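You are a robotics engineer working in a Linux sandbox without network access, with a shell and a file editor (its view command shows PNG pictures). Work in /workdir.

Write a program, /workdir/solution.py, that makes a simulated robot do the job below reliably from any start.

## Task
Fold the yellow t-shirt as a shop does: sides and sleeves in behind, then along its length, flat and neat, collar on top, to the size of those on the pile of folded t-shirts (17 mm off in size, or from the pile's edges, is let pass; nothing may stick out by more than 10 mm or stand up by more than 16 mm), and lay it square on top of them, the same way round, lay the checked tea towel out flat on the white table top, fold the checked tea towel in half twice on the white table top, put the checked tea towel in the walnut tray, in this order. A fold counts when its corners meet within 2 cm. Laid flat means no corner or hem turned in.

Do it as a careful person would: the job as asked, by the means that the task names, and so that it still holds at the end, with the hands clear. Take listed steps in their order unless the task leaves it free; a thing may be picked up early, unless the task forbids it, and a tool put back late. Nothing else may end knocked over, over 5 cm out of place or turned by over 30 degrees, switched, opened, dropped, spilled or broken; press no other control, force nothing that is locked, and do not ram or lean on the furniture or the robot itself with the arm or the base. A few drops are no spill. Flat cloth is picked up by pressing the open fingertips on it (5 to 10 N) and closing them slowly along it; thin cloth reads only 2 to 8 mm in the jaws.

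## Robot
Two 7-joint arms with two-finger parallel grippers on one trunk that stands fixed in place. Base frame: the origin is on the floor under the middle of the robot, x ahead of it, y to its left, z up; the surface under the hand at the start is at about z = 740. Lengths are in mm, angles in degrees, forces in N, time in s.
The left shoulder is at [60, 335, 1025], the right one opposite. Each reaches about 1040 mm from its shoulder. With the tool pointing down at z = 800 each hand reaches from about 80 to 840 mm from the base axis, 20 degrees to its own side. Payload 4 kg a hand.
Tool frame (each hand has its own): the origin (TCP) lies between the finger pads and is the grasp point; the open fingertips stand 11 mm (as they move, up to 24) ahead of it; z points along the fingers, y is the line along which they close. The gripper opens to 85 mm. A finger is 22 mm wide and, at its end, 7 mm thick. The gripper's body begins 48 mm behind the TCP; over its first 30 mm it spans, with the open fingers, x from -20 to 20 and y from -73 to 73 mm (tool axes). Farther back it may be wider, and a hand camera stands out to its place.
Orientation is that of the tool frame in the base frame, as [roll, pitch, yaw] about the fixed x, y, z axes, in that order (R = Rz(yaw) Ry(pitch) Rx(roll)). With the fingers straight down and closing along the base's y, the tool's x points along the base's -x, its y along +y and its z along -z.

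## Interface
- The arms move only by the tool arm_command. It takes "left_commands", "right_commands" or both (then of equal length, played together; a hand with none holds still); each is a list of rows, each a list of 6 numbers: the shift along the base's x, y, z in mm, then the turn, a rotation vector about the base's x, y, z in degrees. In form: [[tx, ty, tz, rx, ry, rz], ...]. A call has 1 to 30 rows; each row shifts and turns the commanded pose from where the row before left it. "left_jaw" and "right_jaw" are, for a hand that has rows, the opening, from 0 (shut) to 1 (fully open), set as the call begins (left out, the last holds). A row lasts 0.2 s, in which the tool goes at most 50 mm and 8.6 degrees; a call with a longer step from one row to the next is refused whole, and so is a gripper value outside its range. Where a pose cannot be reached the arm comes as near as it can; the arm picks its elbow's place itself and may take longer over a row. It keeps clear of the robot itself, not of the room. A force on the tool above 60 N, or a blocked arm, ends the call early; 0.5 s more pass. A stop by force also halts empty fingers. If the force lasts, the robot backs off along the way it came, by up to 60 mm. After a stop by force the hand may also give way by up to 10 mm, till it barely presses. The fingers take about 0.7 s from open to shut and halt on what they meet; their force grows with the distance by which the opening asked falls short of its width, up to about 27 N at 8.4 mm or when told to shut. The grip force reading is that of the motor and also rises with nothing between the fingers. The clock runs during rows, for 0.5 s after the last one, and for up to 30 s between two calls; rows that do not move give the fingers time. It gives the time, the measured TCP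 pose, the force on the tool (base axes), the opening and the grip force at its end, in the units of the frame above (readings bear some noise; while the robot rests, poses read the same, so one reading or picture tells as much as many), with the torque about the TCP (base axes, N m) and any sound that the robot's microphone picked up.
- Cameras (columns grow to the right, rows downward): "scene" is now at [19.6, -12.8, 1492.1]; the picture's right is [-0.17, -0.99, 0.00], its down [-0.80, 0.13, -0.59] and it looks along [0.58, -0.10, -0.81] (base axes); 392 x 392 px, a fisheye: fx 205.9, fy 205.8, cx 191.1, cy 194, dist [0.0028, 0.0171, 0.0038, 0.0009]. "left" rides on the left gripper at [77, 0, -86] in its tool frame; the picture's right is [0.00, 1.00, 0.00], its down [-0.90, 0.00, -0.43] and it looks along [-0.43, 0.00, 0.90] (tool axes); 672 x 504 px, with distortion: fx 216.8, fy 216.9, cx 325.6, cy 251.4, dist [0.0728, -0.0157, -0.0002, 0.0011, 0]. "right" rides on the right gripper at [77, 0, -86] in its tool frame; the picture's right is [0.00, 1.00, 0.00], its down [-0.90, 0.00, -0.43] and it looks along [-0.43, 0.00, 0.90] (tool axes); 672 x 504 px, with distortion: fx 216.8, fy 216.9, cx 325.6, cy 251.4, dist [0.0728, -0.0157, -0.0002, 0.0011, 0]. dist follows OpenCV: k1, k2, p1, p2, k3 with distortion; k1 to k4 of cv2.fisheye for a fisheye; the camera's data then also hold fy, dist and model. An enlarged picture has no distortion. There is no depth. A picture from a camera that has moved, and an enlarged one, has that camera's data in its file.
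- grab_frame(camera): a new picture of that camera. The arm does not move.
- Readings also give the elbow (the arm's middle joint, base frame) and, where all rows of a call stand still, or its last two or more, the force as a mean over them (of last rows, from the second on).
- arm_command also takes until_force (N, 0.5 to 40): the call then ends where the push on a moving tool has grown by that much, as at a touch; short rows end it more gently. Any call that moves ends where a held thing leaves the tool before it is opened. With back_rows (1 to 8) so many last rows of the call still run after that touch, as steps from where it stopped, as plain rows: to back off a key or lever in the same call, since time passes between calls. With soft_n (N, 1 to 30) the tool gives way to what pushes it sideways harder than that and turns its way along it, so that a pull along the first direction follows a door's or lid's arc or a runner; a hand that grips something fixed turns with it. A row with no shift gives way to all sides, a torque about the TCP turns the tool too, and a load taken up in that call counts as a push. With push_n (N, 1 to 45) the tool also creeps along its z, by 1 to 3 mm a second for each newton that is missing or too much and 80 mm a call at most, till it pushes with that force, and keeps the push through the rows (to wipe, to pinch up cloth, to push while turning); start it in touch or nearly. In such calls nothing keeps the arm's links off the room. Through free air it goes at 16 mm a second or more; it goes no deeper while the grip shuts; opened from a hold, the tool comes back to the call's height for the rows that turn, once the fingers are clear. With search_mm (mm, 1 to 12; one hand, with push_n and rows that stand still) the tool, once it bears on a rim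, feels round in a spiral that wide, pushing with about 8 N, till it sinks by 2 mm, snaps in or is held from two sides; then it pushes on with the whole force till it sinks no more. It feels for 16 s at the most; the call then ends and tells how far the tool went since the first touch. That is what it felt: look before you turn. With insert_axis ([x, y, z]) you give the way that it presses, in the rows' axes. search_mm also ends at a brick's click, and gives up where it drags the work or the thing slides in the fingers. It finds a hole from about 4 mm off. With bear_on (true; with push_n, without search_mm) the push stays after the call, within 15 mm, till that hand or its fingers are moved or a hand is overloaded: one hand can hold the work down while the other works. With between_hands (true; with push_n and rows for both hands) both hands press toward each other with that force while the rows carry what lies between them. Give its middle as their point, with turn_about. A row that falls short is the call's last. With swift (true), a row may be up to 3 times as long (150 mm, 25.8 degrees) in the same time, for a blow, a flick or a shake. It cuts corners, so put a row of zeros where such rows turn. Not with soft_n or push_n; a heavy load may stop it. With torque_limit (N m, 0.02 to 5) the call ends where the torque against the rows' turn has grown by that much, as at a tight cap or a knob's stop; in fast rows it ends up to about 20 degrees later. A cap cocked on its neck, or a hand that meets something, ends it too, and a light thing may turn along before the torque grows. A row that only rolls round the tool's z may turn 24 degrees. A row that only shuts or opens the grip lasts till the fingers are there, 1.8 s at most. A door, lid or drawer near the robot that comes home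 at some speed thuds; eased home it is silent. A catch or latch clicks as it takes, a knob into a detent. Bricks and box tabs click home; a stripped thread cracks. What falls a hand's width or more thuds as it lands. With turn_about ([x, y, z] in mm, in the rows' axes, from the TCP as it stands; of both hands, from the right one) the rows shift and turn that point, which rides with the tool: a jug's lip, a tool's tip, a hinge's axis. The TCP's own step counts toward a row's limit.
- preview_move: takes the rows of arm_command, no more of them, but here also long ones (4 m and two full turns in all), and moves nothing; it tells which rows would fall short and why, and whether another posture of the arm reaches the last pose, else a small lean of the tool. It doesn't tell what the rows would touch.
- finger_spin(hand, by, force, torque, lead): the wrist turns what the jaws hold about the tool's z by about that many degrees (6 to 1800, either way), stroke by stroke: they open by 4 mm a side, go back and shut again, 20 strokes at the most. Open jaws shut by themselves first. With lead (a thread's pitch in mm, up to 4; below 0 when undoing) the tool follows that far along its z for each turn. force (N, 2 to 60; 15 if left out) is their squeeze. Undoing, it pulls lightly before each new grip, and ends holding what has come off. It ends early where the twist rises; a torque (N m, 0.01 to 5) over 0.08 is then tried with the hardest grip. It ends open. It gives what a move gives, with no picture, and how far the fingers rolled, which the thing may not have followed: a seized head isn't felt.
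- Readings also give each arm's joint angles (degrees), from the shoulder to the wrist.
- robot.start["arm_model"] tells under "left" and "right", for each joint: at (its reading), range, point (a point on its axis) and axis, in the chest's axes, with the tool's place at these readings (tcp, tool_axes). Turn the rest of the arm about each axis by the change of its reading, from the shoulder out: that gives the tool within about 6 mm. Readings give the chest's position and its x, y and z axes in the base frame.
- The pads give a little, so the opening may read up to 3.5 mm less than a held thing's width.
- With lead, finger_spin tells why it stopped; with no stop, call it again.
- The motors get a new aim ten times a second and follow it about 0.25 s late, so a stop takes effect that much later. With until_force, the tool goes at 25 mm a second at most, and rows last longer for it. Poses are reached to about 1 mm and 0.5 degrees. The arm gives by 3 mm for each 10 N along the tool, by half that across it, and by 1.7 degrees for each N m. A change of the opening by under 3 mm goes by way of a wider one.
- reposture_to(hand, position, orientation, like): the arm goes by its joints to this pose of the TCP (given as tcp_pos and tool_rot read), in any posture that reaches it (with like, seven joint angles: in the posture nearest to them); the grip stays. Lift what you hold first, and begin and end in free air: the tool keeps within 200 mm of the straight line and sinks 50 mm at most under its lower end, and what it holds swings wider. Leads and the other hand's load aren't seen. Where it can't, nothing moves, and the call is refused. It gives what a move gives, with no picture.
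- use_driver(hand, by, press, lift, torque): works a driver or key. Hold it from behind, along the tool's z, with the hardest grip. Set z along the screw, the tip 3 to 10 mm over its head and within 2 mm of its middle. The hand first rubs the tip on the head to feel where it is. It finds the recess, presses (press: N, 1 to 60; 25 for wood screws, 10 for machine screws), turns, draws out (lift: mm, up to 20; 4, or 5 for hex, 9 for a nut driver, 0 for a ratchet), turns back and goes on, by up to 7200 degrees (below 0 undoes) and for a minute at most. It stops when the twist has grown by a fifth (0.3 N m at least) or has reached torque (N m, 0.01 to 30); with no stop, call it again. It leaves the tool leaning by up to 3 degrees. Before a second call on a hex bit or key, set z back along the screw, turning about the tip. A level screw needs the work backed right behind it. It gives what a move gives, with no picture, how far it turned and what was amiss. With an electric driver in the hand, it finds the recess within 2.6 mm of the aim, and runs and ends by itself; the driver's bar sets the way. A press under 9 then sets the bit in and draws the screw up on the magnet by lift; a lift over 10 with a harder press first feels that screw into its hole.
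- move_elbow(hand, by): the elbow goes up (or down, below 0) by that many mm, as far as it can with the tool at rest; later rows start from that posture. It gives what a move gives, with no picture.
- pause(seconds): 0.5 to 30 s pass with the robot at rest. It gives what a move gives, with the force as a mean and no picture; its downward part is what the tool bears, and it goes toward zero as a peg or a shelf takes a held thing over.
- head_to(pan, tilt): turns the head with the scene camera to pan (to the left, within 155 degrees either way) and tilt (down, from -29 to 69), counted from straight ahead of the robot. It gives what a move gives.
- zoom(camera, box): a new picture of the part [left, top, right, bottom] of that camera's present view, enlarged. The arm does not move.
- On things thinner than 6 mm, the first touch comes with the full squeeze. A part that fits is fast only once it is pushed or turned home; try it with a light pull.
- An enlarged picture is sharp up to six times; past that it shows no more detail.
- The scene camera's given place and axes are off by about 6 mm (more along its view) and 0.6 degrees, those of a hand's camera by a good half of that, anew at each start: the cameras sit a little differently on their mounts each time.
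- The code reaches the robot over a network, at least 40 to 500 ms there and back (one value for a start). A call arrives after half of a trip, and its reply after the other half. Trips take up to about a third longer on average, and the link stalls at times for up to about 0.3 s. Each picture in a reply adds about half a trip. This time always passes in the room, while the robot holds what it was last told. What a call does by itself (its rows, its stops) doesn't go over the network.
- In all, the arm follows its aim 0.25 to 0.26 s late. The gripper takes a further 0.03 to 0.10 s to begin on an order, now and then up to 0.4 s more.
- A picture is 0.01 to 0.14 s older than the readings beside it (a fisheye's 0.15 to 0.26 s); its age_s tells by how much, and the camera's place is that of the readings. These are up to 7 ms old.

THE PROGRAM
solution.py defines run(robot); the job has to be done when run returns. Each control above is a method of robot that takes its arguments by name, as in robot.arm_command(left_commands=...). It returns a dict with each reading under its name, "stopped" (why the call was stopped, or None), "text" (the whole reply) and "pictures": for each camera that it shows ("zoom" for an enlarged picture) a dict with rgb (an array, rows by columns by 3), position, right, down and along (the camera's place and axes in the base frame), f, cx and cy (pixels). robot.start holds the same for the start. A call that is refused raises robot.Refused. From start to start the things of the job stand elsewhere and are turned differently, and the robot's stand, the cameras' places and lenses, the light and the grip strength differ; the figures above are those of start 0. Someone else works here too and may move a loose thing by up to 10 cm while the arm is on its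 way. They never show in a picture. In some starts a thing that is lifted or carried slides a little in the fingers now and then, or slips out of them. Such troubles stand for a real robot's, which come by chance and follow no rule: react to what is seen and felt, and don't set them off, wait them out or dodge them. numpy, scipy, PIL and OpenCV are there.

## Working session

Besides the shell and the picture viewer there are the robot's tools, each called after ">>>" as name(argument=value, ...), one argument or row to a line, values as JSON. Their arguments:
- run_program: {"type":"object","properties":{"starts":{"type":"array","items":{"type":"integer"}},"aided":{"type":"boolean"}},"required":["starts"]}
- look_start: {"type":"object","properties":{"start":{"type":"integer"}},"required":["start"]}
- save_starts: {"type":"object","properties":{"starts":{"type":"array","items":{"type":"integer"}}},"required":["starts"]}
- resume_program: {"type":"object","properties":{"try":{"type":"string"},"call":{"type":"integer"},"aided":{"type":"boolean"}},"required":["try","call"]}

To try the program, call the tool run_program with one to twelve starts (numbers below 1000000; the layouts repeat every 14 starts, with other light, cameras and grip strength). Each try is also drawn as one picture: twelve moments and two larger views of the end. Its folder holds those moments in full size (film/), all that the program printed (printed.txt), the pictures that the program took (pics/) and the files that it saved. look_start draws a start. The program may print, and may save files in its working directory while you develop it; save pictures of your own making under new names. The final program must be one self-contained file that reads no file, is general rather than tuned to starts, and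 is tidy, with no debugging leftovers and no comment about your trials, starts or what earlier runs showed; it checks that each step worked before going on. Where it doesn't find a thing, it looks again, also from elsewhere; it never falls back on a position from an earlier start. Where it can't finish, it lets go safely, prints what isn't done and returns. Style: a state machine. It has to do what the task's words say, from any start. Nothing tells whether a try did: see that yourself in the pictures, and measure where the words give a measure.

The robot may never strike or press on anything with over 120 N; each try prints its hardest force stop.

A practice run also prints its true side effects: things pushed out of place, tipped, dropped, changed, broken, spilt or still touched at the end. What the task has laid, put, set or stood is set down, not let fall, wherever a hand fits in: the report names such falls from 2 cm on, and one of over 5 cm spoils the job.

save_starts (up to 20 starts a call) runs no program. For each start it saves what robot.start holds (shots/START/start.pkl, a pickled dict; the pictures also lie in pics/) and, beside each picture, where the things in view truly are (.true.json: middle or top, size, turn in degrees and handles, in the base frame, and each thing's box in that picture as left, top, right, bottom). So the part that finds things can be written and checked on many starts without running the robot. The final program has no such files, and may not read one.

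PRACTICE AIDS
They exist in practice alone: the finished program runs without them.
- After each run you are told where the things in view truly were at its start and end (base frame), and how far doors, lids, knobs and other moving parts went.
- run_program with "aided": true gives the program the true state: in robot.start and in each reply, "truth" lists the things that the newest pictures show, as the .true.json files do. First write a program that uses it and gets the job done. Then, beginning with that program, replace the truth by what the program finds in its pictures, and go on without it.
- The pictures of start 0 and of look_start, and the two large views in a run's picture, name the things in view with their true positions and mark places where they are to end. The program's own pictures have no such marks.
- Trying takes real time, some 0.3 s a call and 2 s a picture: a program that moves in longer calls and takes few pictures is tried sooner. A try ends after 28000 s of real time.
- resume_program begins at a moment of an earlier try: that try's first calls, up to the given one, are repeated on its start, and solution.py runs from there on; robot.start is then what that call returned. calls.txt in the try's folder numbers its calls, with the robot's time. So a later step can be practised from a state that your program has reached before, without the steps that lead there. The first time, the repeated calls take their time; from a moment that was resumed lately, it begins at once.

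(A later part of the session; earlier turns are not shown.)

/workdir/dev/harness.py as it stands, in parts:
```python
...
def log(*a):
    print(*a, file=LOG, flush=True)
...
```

```bash
cd /workdir; for s in 141 146 149; do grep -A12 "STATE halve_towel" runs/019_start$s/log.txt | head -7 | cut -c1-330; done; grep -A12 "STATE fold_onto_pile" runs/019_start150/log.txt | head -5 | cut -c1-330; python3 dev/p.py runs/019_* | cut -c1-200
```

```text
STATE halve_towel call 413 sim 754.9 real 3308
SETBACK halve_towel no way to reach that
414 arm_command real 2.4 (3311) sim 758.2 rows 2 {'left_jaw': 0.33, 'right_jaw': 0.33} 
      l [382.0, 520.1, 1023.9] F[-0.1, -0.0, 0.1] w28.1 g0 q[-17, 10, 17, 100, -3, 70, 35]
      r [383.1, -521.6, 1019.4] F[-0.0, -0.1, 0.1] w27.9 g0 q[-24, 11, 8, 99, -2, 70, 33]
415 arm_command real 1.4 (3313) sim 759.4 rows 3  
      l [383.6, 518.6, 1124.4] F[0.4, 0.0, -0.9] w28.1 g0 q[-16, 8, 17, 84, -2, 88, 33]
STATE halve_towel call 353 sim 646.7 real 3225
SETBACK halve_towel no way to reach that
354 arm_command real 2.5 (3228) sim 649.9 rows 2 {'left_jaw': 0.33, 'right_jaw': 0.33} 
      l [379.5, 521.5, 1023.0] F[0.1, -0.0, -0.0] w27.9 g0 q[-58, 13, -33, 98, 8, 71, 24]
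      r [382.1, -520.5, 1024.2] F[-0.1, -0.2, 0.2] w27.8 g0 q[-17, 10, 17, 99, -3, 70, 34]
355 arm_command real 1.6 (3230) sim 651.3 rows 3  
      l [380.5, 520.9, 1123.2] F[0.6, -0.1, 0.0] w27.9 g0 q[-57, 10, -32, 83, 5, 88, 26]
STATE halve_towel call 311 sim 528.3 real 2426
SETBACK halve_towel no way to reach that
312 arm_command real 2.2 (2429) sim 530.9 rows 2 {'left_jaw': 0.33, 'right_jaw': 0.33} 
      l [378.6, 521.1, 1023.8] F[0.0, -0.1, 0.1] w27.7 g0 q[-40, 11, -11, 99, 2, 70, 29]
      r [379.2, -518.1, 1023.7] F[-0.1, -0.0, 0.2] w27.8 g0 q[-20, 10, 13, 100, -2, 71, 33]
313 arm_command real 2.0 (2431) sim 532.9 rows 3  
      l [378.8, 519.0, 1121.1] F[0.5, -0.3, -0.2] w27.7 g0 q[-39, 8, -10, 84, 1, 88, 29]
STATE fold_onto_pile call 157 sim 263.8 real 1661
158 preview_move real 2.0 (1664) left hand would fall short: row 10, 11, 12, 13 (row 10: the arm would meet the other arm; short by 17.0 mm and 3.0 degrees; another posture of the arm reaches the last pose)
159 preview_move real 1.9 (1666) left hand would fall short: row 10, 11, 12, 13 (row 10: the arm would meet the other arm; short by 18.0 mm and 3.0 degrees; another posture of the arm reaches the last pose)
160 preview_move real 1.5 (1667) left hand would fall short: row 10, 11, 12, 13 (row 10: the arm would meet the other arm; short by 18.0 mm and 3.0 degrees; another posture of the arm reaches the last pose)
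161 preview_move real 1.5 (1669) left hand would fall short: row 10, 11, 12, 13 (row 10: the arm would meet the other arm; short by 17.0 mm and 3.0 degrees; another posture of the arm reaches the last pose)
019_start140 70 10 strip [438,194] [183,187] 4 4 
   crease x[-83,98] y[-111,-112] sh x[-100,103] y[93,98] neck [-5,106] hem y[84,59] top 30 end top 29 vis [10,2] [[-5,7],[-2,12]] 5 1
019_start141 85 16 strip [438,195] [181,182] 6 6 
   crease x[-94,93] y[-104,-114] sh x[-91,113] y[95,93] neck [8,109] hem y[65,63] top 32 end top 31 vis [10,7] [[4,1],[1,18]] 3 3
019_start142 100 10 strip [434,195] [188,186] 4 5 
   crease x[-92,94] y[-107,-107] sh x[-103,113] y[90,89] neck [-1,105] hem y[82,65] top 33 end top 33 vis [8,4] [[0,6],[2,19]] 3 4
019_start143 70 16 strip [438,199] [186,186] 11 2 
   crease x[-88,100] y[-115,-109] sh x[-102,104] y[86,101] neck [-6,109] hem y[72,66] top 30 end top 30 vis [12,3] [[3,14],[4,11]] 5 4
019_start144 85 10 strip [437,198] [181,191] 2 3 
   crease x[-91,97] y[-112,-112] sh x[-102,94] y[95,99] neck [-6,108] hem y[75,66] top 29 end top 29 vis [10,7] [[-3,3],[2,12]] 5 2
019_start145 100 16 strip [438,194] [175,186] 3 5 
   crease x[-88,97] y[-114,-119] sh x[-102,99] y[86,96] neck [1,104] hem y[70,55] top 27 end top 27 vis [7,10] [[-7,3],[4,14]] 4 4
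019_start146 70 10 strip [440,199] [182,190] 4 5 
   crease x[-81,97] y[-109,-111] sh x[-99,97] y[92,103] neck [-3,108] hem y[88,73] top 27 end top 27 vis [12,1] [[-8,7],[6,13]] 5 2
019_start147 85 16 strip [439,192] [186,181] 5 4 
   crease x[-84,92] y[-113,-122] sh x[-86,110] y[96,95] neck [1,105] hem y[84,61] top 27 end top 27 vis [8,11] [[-6,-13],[5,15]] 3 4
019_start149 70 16 strip [436,197] [182,185] 6 3 
   crease x[-93,92] y[-116,-114] sh x[-105,99] y[89,98] neck [-9,106] hem y[71,71] top 31 end top 31 vis [10,6] [[-5,7],[3,13]] 3 2
019_start150 85 10 strip [440,198] [181,189] 6 3
019_start151 100 16 strip [435,194] [177,187] 2 5 
   crease x[-89,95] y[-116,-116] sh x[-95,101] y[92,100] neck [-9,106] hem y[66,43] top 29 end top 29 vis [10,9] [[-6,2],[6,8]] 4 4
019_start153 85 16 strip [438,192] [178,179] 4 10 
   crease x[-82,93] y[-115,-112] sh x[-95,103] y[88,98] neck [3,106] hem y[77,65] top 31 end top 31 vis [9,9] [[0,-6],[-5,10]] 6 3
```

```bash
cd /workdir
cat > dev/r.py <<'EOF'
import sys, re
for d in sys.argv[1:]:
    out = []; halves = 0
    for l in open(d + '/log.txt'):
        l = l.strip().replace(', ', ',')
        if l.startswith('RES spread'):
            w = l.split(); s = '%s:%d' % (w[2], round(100 * float(w[4])))
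            if 'vis' in w: s += '(%s)' % w[w.index('D') + 1]
            out.append(s)
        elif l.startswith('RES'): out.append('\n    ' + re.sub(r' c\d+| mean.*', '', l[4:]))
        elif l.startswith('NOTE lift'): out.append('L' + l[10] + 'f' * ('flip' in l))
        elif l.startswith('SPAN'): out[-1] += l[5:]
        elif l.startswith('NOTE trail'): out.append('trail')
        elif l.startswith('NOTE stroke'): out.append('S' + l[-1])
        elif l.startswith('STATE square'): out.append('SQ')
        elif l.startswith('STATE halve'): out.append('HALVE@' + l.split()[3] + '/' + l.split()[-1])
        elif l.startswith('SETBACK'):
            out.append('!' + ('slip' if 'left the tool' in l else l.split(' ', 2)[2][:24]))
            if 'halve_towel no way' in l: break
        elif l.startswith(('FAULT', 'NOTE in tray', 'NOTE beyond')): out.append(l.replace('NOTE ', ''))
        elif l.startswith('NOTE folded'): out.append('ex' + l.split()[3])
    print(d[9:], *out)
EOF
python3 dev/r.py runs/019_*; for d in runs/019_*; do grep -m1 "STATE spread_towel" $d/log.txt | cut -d' ' -f4,6,8 | tr '\n' ';'; done
```

```text
191 334.6 2047;193 320.1 2041;189 322.3 2040;210 332.8 2118;196 341.0 1805;180 329.6 1761;192 332.8 2172;191 314.8 2014;185 297.0 1757;267 429.8 2163;185 307.2 1738;Traceback (most recent call last):
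  File "/workdir/dev/r.py", line 12, in <module>
    elif l.startswith('SPAN'): out[-1] += l[5:]
                               ~~~^^^^
IndexError: list index out of range
```

```bash
cd /workdir; ls; wc -l src/*.py dev/*.py
```

```text
build.sh
dev
log.txt
mont.py
pics
runs
shots
solution.py
src
src_009
src_010
src_011
src_016
start0
viz
   112 src/a_geometry.py
   339 src/b_motion.py
   271 src/c_vision.py
   156 src/d_towel_vision.py
    79 src/e_shirt_vision.py
   449 src/f_handling.py
   515 src/g_job.py
    62 dev/common.py
    61 dev/e1.py
    19 dev/e10.py
    10 dev/e11.py
    11 dev/e12.py
   104 dev/e2.py
    81 dev/e3.py
    95 dev/e4.py
    26 dev/e5.py
    72 dev/e6.py
    26 dev/e7.py
    65 dev/e8.py
    41 dev/e9.py
    30 dev/fake.py
    22 dev/fake2.py
    39 dev/fake3.py
    57 dev/fake4.py
    26 dev/fake5.py
    25 dev/grips.py
    46 dev/harness.py
    76 dev/lib0.py
    24 dev/off.py
    18 dev/p.py
    22 dev/r.py
    23 dev/t1.py
     9 dev/t2.py
    19 dev/t3.py
    11 dev/t4.py
    11 dev/t5.py
    26 dev/t6.py
    22 dev/t7.py
    12 dev/t8.py
    15 dev/w.py
  3127 total
```

```bash
cd /workdir; cat src/a_geometry.py src/b_motion.py
```

```text
"""Fold a crumpled t-shirt onto its pile; spread a tea towel, fold it and put it in a tray."""
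import contextlib
import itertools
from collections import Counter

import cv2
import numpy as np
from scipy import ndimage, optimize
from scipy.spatial import cKDTree
from scipy.spatial.transform import Rotation

HANDS = ("left", "right")
SIDE = {"left": 1.0, "right": -1.0}
TABLE_DEPTH = 690.0
CHECK = 21.0
TOWEL_SIZE = np.array([436.0, 294.0])
TRAY_HEIGHT, TRAY_FLOOR = 30.0, 6.0


class Setback(Exception):
    """A step did not work; the state machine lets go, looks again and retries."""


class OutOfReach(Setback):
    """A move was not begun, because the hands cannot make it."""


# ---------------------------------------------------------------- plane geometry

def norm(v):
    return np.linalg.norm(v, axis=-1)


def unit(v):
    v = np.asarray(v, float)
    return v / (norm(v)[..., None] + 1e-9)


def ray(degrees):
    a = np.radians(degrees)
    return np.stack([np.cos(a), np.sin(a)], axis=-1)


def heading(v):
    v = np.asarray(v, float)
    return np.degrees(np.arctan2(v[..., 1], v[..., 0]))


def wrap(degrees, period=360.0):
    return (degrees + period / 2) % period - period / 2


def left_of(v):
    return np.stack([-v[..., 1], v[..., 0]], axis=-1)


class Frame:
    """A place and a heading on the table."""

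    def __init__(self, origin, angle):
        self.origin = np.array(origin[:2], float)
        self.angle = float(angle)
        self.axes = np.array([ray(self.angle), ray(self.angle + 90)])

    def world(self, points):
        return self.origin + np.asarray(points, float) @ self.axes

    def local(self, points):
        return (np.asarray(points, float) - self.origin) @ self.axes.T

    def moved(self, along, aside=0.0, turn=0.0):
        return Frame(self.world([along, aside]), self.angle + turn)

    def toward(self, other, part):
        return Frame(self.origin + part * (other.origin - self.origin),
                     self.angle + part * wrap(other.angle - self.angle))


class Box(Frame):
    """A rectangle on the table; size[0] runs along its heading."""

    def __init__(self, origin, angle, size):
        super().__init__(origin, angle)
        self.size = np.array(size, float)

    def corners(self, margin=0.0):
        signs = np.array([[1, 1], [-1, 1], [-1, -1], [1, -1]])
        return self.world(signs * (self.size / 2 + margin))

    def beyond(self, points):
        """How far points lie outside the rectangle (negative inside)."""
        return (np.abs(self.local(points)) - self.size / 2).max(axis=-1)


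def steered(start, goal, count=8):
    """Frames from one to another, each of which moves along its heading, forward or backward."""
    pull = norm(goal.origin - start.origin) / 3 * np.sign(start.local(goal.origin)[0])
    a, b, c, d = start.origin, start.world([pull, 0]), goal.world([-pull, 0]), goal.origin
    t = np.linspace(0, 1, count + 1)[:, None]
    places = (1 - t) ** 3 * a + 3 * t * (1 - t) * ((1 - t) * b + t * c) + t ** 3 * d
    ways = (1 - t) ** 2 * (b - a) + 2 * t * (1 - t) * (c - b) + t ** 2 * (d - c)
    return [Frame(place, start.angle + wrap(heading(way * pull) - start.angle)) for place, way in zip(places, ways)]


def resample(polygon, step):
    """Evenly spaced points round a closed polygon."""
    loop = np.vstack([polygon, polygon[:1]])
    arc = np.r_[0, np.cumsum(norm(np.diff(loop, axis=0)))]
    at = np.linspace(0, arc[-1], max(8, round(arc[-1] / step)), endpoint=False)
    return np.c_[np.interp(at, arc, loop[:, 0]), np.interp(at, arc, loop[:, 1])]


# ---------------------------------------------------------------- arms
# A hand pose is [x, y, height, yaw, lean_x, lean_y]: the middle of the shut fingertips,
# their lowest point's height over the table, the heading of the camera's side, and the
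# angle by which the fingers lean from straight down toward x and y.

SHOULDER = {hand: np.array([60.0, 335.0 * SIDE[hand], 1025.0]) for hand in HANDS}
UPPER_ARM, FOREARM, WRIST_TO_TIP, TCP_TO_TIP = 421.0, 314.0, 334.0, 24.0
MIN_STRETCH, MAX_STRETCH, MAX_WRIST_BEND = 300.0, 712.0, 108.0
MAX_LEAN, MAX_LEAN_BACK = 50.0, 35.0
FULL_OPENING = 85.0
ROW_MM, ROW_DEG = 49.0, 8.4
EMPTY_JAWS, FIRM_GRIP = 0.9, 14.0
ARM_GAP = 14.0
HAND_SPHERES = np.array([[0, 0, -15, 22], [0, 35, -75, 35], [0, -35, -75, 35], [0, 0, -140, 45], [0, 0, -200, 48],
                         [0, 0, -265, 50], [80, 0, -115, 32], [60, 0, -190, 45], [-40, 0, -105, 28]])
SPHERE_RADII = np.r_[HAND_SPHERES[:, 3], [58] * 7]


def pose(xy, height, yaw, lean=(0.0, 0.0)):
    return np.array([xy[0], xy[1], height, yaw, lean[0], lean[1]], float)


def raised(p, by):
    return p + [0, 0, by, 0, 0, 0]


def pointing(lean):
    """Direction of the fingers for a lean."""
    a = np.radians(norm(lean))[..., None]
    return np.concatenate([unit(lean) * np.sin(a), -np.cos(a)], axis=-1)


def lean_rotation(lean):
    return Rotation.from_rotvec([lean[1], -lean[0], 0], degrees=True)


def tool_rotation(p):
    return lean_rotation(p[4:]) * Rotation.from_euler("xyz", [180, 0, p[3]], degrees=True)


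def finger_dip(axes, opening=0.0):
    """How far the lowest corner of a finger lies under the middle of the shut tips."""
    return 11 * abs(axes[2, 0]) + (opening / 2 + 7) * abs(axes[2, 1])


def finger_retreat(opening):
    """How far the fingertips draw back as the jaws open."""
    return max(0.0, 56.5 - np.sqrt(57.15 ** 2 - (opening / 2 - 5) ** 2))


class Arms:
    """Moves the fingertips of both hands along paths of hand poses."""

    def __init__(self, robot):
        self.robot = robot
        self.reading = robot.start
        self.table_z = 740.0
        self.at = {hand: np.zeros(6) for hand in HANDS}
        self.jaws = dict.fromkeys(HANDS, FULL_OPENING)
        self.sync()

    # -- readings

    def call(self, name, **arguments):
        try:
            reply = getattr(self.robot, name)(**arguments)
        except self.robot.Refused as refusal:
            raise Setback(f"{name} was refused: {refusal}") from refusal
        if "left_tcp_pos" in reply:
            self.reading = reply
        return reply

    def measured(self, hand):
        """Middle of the shut fingertips and the tool's rotation, as read."""
        turn = Rotation.from_euler("xyz", self.reading[hand + "_tool_rot"], degrees=True)
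        return self.reading[hand + "_tcp_pos"] + turn.apply([0, 0, TCP_TO_TIP]), turn

    def sync(self, hands=HANDS):
        for hand in hands:
            tip, turn = self.measured(hand)
            axes = turn.as_matrix()
            lean = unit(axes[:2, 2]) * np.degrees(np.arccos(np.clip(-axes[2, 2], -1, 1)))
            yaw = heading((lean_rotation(lean).inv() * turn).apply([1, 0, 0]))
            roll = -SIDE[hand] * self.reading[hand + "_joint angles"][6]
            near = heading(tip - SHOULDER[hand]) + roll
            height = tip[2] - finger_dip(axes) - self.table_z
            self.at[hand] = pose(tip, height, near + wrap(yaw - near), lean)

    def width(self, hand):
        return self.reading[hand + "_gripper_width"]

    def force(self, hand):
        return np.array(self.reading.get(hand + "_mean force", self.reading[hand + "_contact_force"]))

    def holds(self, hand):
        return EMPTY_JAWS < self.width(hand) and self.jaws[hand] == 0

    # -- a rough model of the arm, elbow up

    def posture(self, hand, p, lean):
        """Elbow, wrist and whether the arm reaches, for one or many leans."""
        fingers = pointing(lean)
        wrist = p[:3] + [0, 0, self.table_z] - WRIST_TO_TIP * fingers
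        span = norm(wrist - SHOULDER[hand])[..., None]
        out = (wrist - SHOULDER[hand]) / span
        up = unit([0, 0, 1] - out * out[..., 2:])
        along = np.minimum((span ** 2 + UPPER_ARM ** 2 - FOREARM ** 2) / (2 * span), UPPER_ARM)
        elbow = SHOULDER[hand] + out * along + up * np.sqrt(UPPER_ARM ** 2 - along ** 2)
        bend = (unit(wrist - elbow) * fingers).sum(axis=-1)
        sideways = abs((left_of(unit(out[..., :2])) * fingers[..., :2]).sum(axis=-1))
        fits = (span[..., 0] <= MAX_STRETCH) & (norm((span * out)[..., :2]) >= MIN_STRETCH - 70 * sideways)
        return elbow, wrist, fits & (bend >= np.cos(np.radians(MAX_WRIST_BEND)))

    def within_reach(self, hand, p):
        """The pose, leaning to or from the shoulder as much as the reach needs."""
        extra = np.arange(-70, 95, 0.5)
        leans = p[4:] + extra[:, None] * unit(p[:2] - SHOULDER[hand][:2])
        reaches = self.posture(hand, p, leans)[2]
        return np.r_[p[:4], leans[np.where(reaches, abs(extra), 200 + abs(extra - 60)).argmin()]]

    def spheres(self, hand, p):
        """Centres of the spheres that enclose a hand and its forearm."""
        elbow, wrist, _ = self.posture(hand, p, p[4:])
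        on_tool = tool_rotation(p).apply(HAND_SPHERES[:, :3]) + p[:3] + [0, 0, self.table_z]
        return np.vstack([on_tool, np.linspace(wrist, elbow, len(SPHERE_RADII) - len(on_tool))])

    # -- moving

    def tcp(self, p):
        turn = tool_rotation(p)
        axes = turn.as_matrix()
        return p[:3] + [0, 0, self.table_z + finger_dip(axes)] - TCP_TO_TIP * axes[:, 2], turn

    def row(self, a, b):
        (from_place, from_turn), (to_place, to_turn) = self.tcp(a), self.tcp(b)
        return np.r_[to_place - from_place, (to_turn * from_turn.inv()).as_rotvec(degrees=True)]

    def rows(self, path, hands, scale=1.0):
        """Rows for a path: a list of {hand: pose, "step": mm a row}. Also its last poses."""
        rows = {hand: [] for hand in hands}
        aim = {hand: self.at[hand] for hand in hands}
        now = dict(aim)
        for way in path:
            goal = {hand: way.get(hand, aim[hand]) for hand in hands}
            travel = max(norm(goal[hand][:3] - aim[hand][:3]) for hand in hands)
            count = max(1, int(np.ceil(travel / way.get("step", ROW_MM * scale))))
            for _ in range(6):
                poses = {hand: [now[hand]] + [self.within_reach(hand, p) for p in
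                                              np.linspace(aim[hand], goal[hand], count + 1)[1:]]
                         for hand in hands}
                steps = np.array([[self.row(a, b) for a, b in itertools.pairwise(poses[hand])]
                                  for hand in hands])
                load = np.maximum(norm(steps[..., :3]) / ROW_MM, norm(steps[..., 3:]) / ROW_DEG)
                load = load.max(axis=0) / scale
                if np.median(load) <= 1:
                    break
                count = int(np.ceil(count * np.median(load) * 1.02))
            for hand, of_hand in zip(hands, steps):
                for step, parts in zip(of_hand, np.maximum(1, np.ceil(load)).astype(int)):
                    rows[hand] += [(step / parts).tolist()] * parts
            aim, now = goal, {hand: poses[hand][-1] for hand in hands}
        return rows, now

    def move(self, *path, jaws=None, rest=0, **options):
        """Follow a path, then rest for some rows. jaws: {hand: opening in mm}, set first."""
        jaws = jaws or {}
        self.jaws.update(jaws)
        hands = [hand for hand in HANDS if hand in jaws or any(hand in way for way in path)]
        rows, end = self.rows(path, hands, 2.9 if options.get("swift") else 1.0)
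        rows = {hand: rows[hand] + [[0.0] * 6] * rest for hand in hands}
        openings = {hand + "_jaw": float(np.clip(w / FULL_OPENING, 0, 1)) for hand, w in jaws.items()}
        for first in range(0, len(rows[hands[0]]), 30):
            commands = {hand + "_commands": rows[hand][first:first + 30] for hand in hands}
            reply = self.call("arm_command", **commands, **openings, **options)
            openings = {}
            fell_short = "out of reach" in reply["text"]
            if reply["stopped"] or fell_short:
                self.sync(hands)
                if "until_force" in options and not fell_short:
                    return reply
                if path and "left the tool" in reply["text"] and all(self.jaws[hand] for hand in hands):
                    return self.move(path[-1], rest=1, **options)
                raise Setback(reply["stopped"] or "a hand fell short of its path")
        self.at.update(end)
        if "push_n" in options:
            self.sync(hands)
        return self.reading

    def can_follow(self, path):
        hands = [hand for hand in HANDS if any(hand in way for way in path)]
        coarse = [{hand: way[hand] for hand in hands if hand in way} for way in path]
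        for scale in (4, 8, 16):
            rows, _ = self.rows(coarse, hands, scale)
            if len(rows[hands[0]]) <= 30:
                break
        reply = self.call("preview_move", **{hand + "_commands": rows[hand][:30] for hand in hands})
        return "fall short" not in reply["text"]

    def rest_pose(self, hand):
        return pose([380, 520 * SIDE[hand]], 260, 0)

    def reset_posture(self, hand):
        """Go by the joints to the resting pose, with the wrist in the middle of its range."""
        place, turn = self.tcp(self.rest_pose(hand))
        self.call("reposture_to", hand=hand, position=place.tolist(),
                  orientation=turn.as_euler("xyz", degrees=True).tolist(),
                  like=[-30, 12, 0, 102, 0, 66, 30])
        self.sync([hand])

    def withdraw(self, hands=HANDS):
        """Take the hands up and out of the head camera's view."""
        away = [hand for hand in hands if norm(self.at[hand] - self.rest_pose(hand)) > 25]
        if away:
            self.move({hand: raised(self.at[hand], max(0, 130 - self.at[hand][2])) for hand in away},
                      {hand: self.rest_pose(hand) for hand in away}, rest=1)
            self.sync(away)
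        for hand in away:
            elbow = self.posture(hand, self.at[hand], self.at[hand][4:])[0]
            joints = self.reading[hand + "_joint angles"]
            if norm(elbow - self.reading[hand + "_elbow"]) > 70 or abs(joints[2]) > 60 or joints[5] < 0:
                self.reset_posture(hand)

    def feel_height(self, spot, above):
        """Height of what lies at a spot, felt with the shut fingertips."""
        (hand, track), = self.choose([[pose(spot, above, 0)]], 90).items()
        self.hover({hand: track[0]}, 0, 40)
        self.move({hand: track[0]}, rest=1)
        self.move({hand: raised(track[0], -above), "step": 3}, until_force=3)
        height = self.at[hand][2]
        self.move({hand: raised(track[0], 40)})
        return height

    # -- choosing hands and wrist angles

    def variants(self, hand, track, slack):
        """(cost, track, spheres) for the ways a hand can pinch at track[0] and follow the rest."""
        found = []
        tilts = np.arange(-MAX_LEAN_BACK, MAX_LEAN + 1)
        for twist, half_turns in itertools.product({0, slack / 2, -slack / 2, slack, -slack}, range(-3, 4)):
            turned = np.array(track) + [0, 0, 0, twist + 180 * half_turns, 0, 0]
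            roll = np.abs(turned[:, 3] - heading(turned[:, :2] - SHOULDER[hand][:2])).max()
            camera = ray(turned[:, 3])
            possible = tilts[self.posture(hand, turned[0], tilts[:, None] * camera[0])[2]]
            for extra in (0, 12, -12, 25, -25) if roll <= 160 and len(possible) else ():
                forward = (turned[:, 4:] * camera).sum(axis=1)
                wanted = np.clip(forward + extra, -MAX_LEAN_BACK, MAX_LEAN)
                tilted = turned.copy()
                tilted[:, 4:] += (wanted - forward)[:, None] * camera
                tilted[0, 4:] = possible[np.abs(possible - wanted[0]).argmin()] * camera[0]
                forced = [norm(self.within_reach(hand, tilted[i]) - turned[i]) for i in (0, -1)]
                cost = 0.5 * abs(twist) + forced[0] + 0.7 * forced[1] + 0.05 * roll + max(0, roll - 125)
                found.append((cost + 0.1 * abs(extra), tilted))
        return [(cost, track, np.array([self.spheres(hand, self.within_reach(hand, p)) for p in track]))
                for cost, track in sorted(found, key=lambda variant: variant[0])[:30]]

    def plans(self, tracks, slack=20.0, orders=None):
        """(cost, {hand: track}) for one or two equally long tracks, cheapest first."""
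        found = []
        for order in orders or itertools.permutations(HANDS, len(tracks)):
            options = [self.variants(hand, track, slack) for hand, track in zip(order, tracks)]
            for choice in itertools.product(*options):
                costs, chosen, spheres = zip(*choice)
                gap = np.inf
                if len(choice) == 2:
                    apart = norm(spheres[0][:, :, None] - spheres[1][:, None])
                    gap = (apart - SPHERE_RADII[:, None] - SPHERE_RADII).min()
                if gap >= ARM_GAP:
                    found.append((sum(costs) + 0.5 * max(0, 50 - gap), dict(zip(order, chosen))))
        return sorted(found, key=lambda plan: plan[0])

    def first_workable(self, plans):
        """The cheapest of the (cost, plan) that the robot says it can follow."""
        ranked = sorted(plans, key=lambda plan: plan[0])
        for _, plan in (ranked[rank] for rank in (0, 1, 2, 4, 7, 12, 20, 35, 60, 100) if rank < len(ranked)):
            if self.can_follow([{hand: raised(plan[hand][0], 110) for hand in plan}] + as_path(plan)):
                return plan
        raise OutOfReach("no way to reach that")

    def choose(self, tracks, slack=20.0):
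        return self.first_workable(self.plans(tracks, slack))

    # -- cloth

    def hover(self, poses, opening, height=110.0):
        self.move({hand: raised(p, height) for hand, p in poses.items()}, jaws=dict.fromkeys(poses, opening), rest=1)
        self.sync(poses)

    def pinch(self, poses, opening=36.0, press=7.0):
        """Press the open fingertips on the cloth and shut them along it; an empty hand tries wider."""
        for wider in (0, 8, 16):
            drop = finger_retreat(opening + wider)
            self.move({hand: raised(p, 14 - drop) for hand, p in poses.items()},
                      {hand: raised(p, 2 - drop) for hand, p in poses.items()})
            for _ in range(4):
                self.move({hand: self.at[hand] for hand in poses}, rest=2, push_n=press)
                if min(self.force(hand)[2] for hand in poses) > 0.4 * press:
                    break
            self.shut(poses, press)
            poses = {hand: p for hand, p in poses.items() if not self.holds(hand)}
            if not poses:
                return
            self.move({hand: raised(p, 16) for hand, p in poses.items()},
                      jaws=dict.fromkeys(poses, opening + wider + 8), rest=1)
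        self.check_hold(poses)

    def shut(self, hands, press):
        self.move(jaws=dict.fromkeys(hands, 0), rest=1, push_n=press)
        for _ in range(2):
            weak = [hand for hand in hands if self.reading[hand + "_finger_force"] < FIRM_GRIP]
            for opening in (3.2, 0) if weak else ():
                self.move(jaws=dict.fromkeys(weak, opening), rest=1)

    def slide(self, ways, press):
        """Press the fingertips lightly on what lies under them and slide them by ways[hand]."""
        here = {hand: self.at[hand] for hand in ways}
        there = {hand: here[hand] + pose(way, 0, 0) for hand, way in ways.items()}
        self.move(*[here] * 4, {**there, "step": 10}, push_n=press)

    def check_hold(self, hands):
        for hand in hands:
            if not self.holds(hand):
                raise Setback(f"the {hand} hand is empty")

    def let_go(self, hands, opening=30.0, away=None, rise=12.0):
        """Open the jaws and draw the fingers out, shifting by away[hand] on the way up."""
        away = away or {}
        axes = {hand: tool_rotation(self.at[hand]).as_matrix() for hand in hands}
        self.move({hand: raised(self.at[hand], finger_dip(axes[hand], opening) - finger_dip(axes[hand]))
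                   for hand in hands}, jaws=dict.fromkeys(hands, opening), rest=1)
        out = {hand: self.at[hand] + pose(away.get(hand, (0, 0)), rise, 0) for hand in hands}
        self.move({**out, "step": 20}, {hand: raised(p, 80) for hand, p in out.items()})


def as_path(plan, first=0, last=None, **extra):
    """The waypoints of a plan as a path."""
    count = len(next(iter(plan.values())))
    return [{**{hand: track[i] for hand, track in plan.items()}, **extra} for i in range(count)[first:last]]
```

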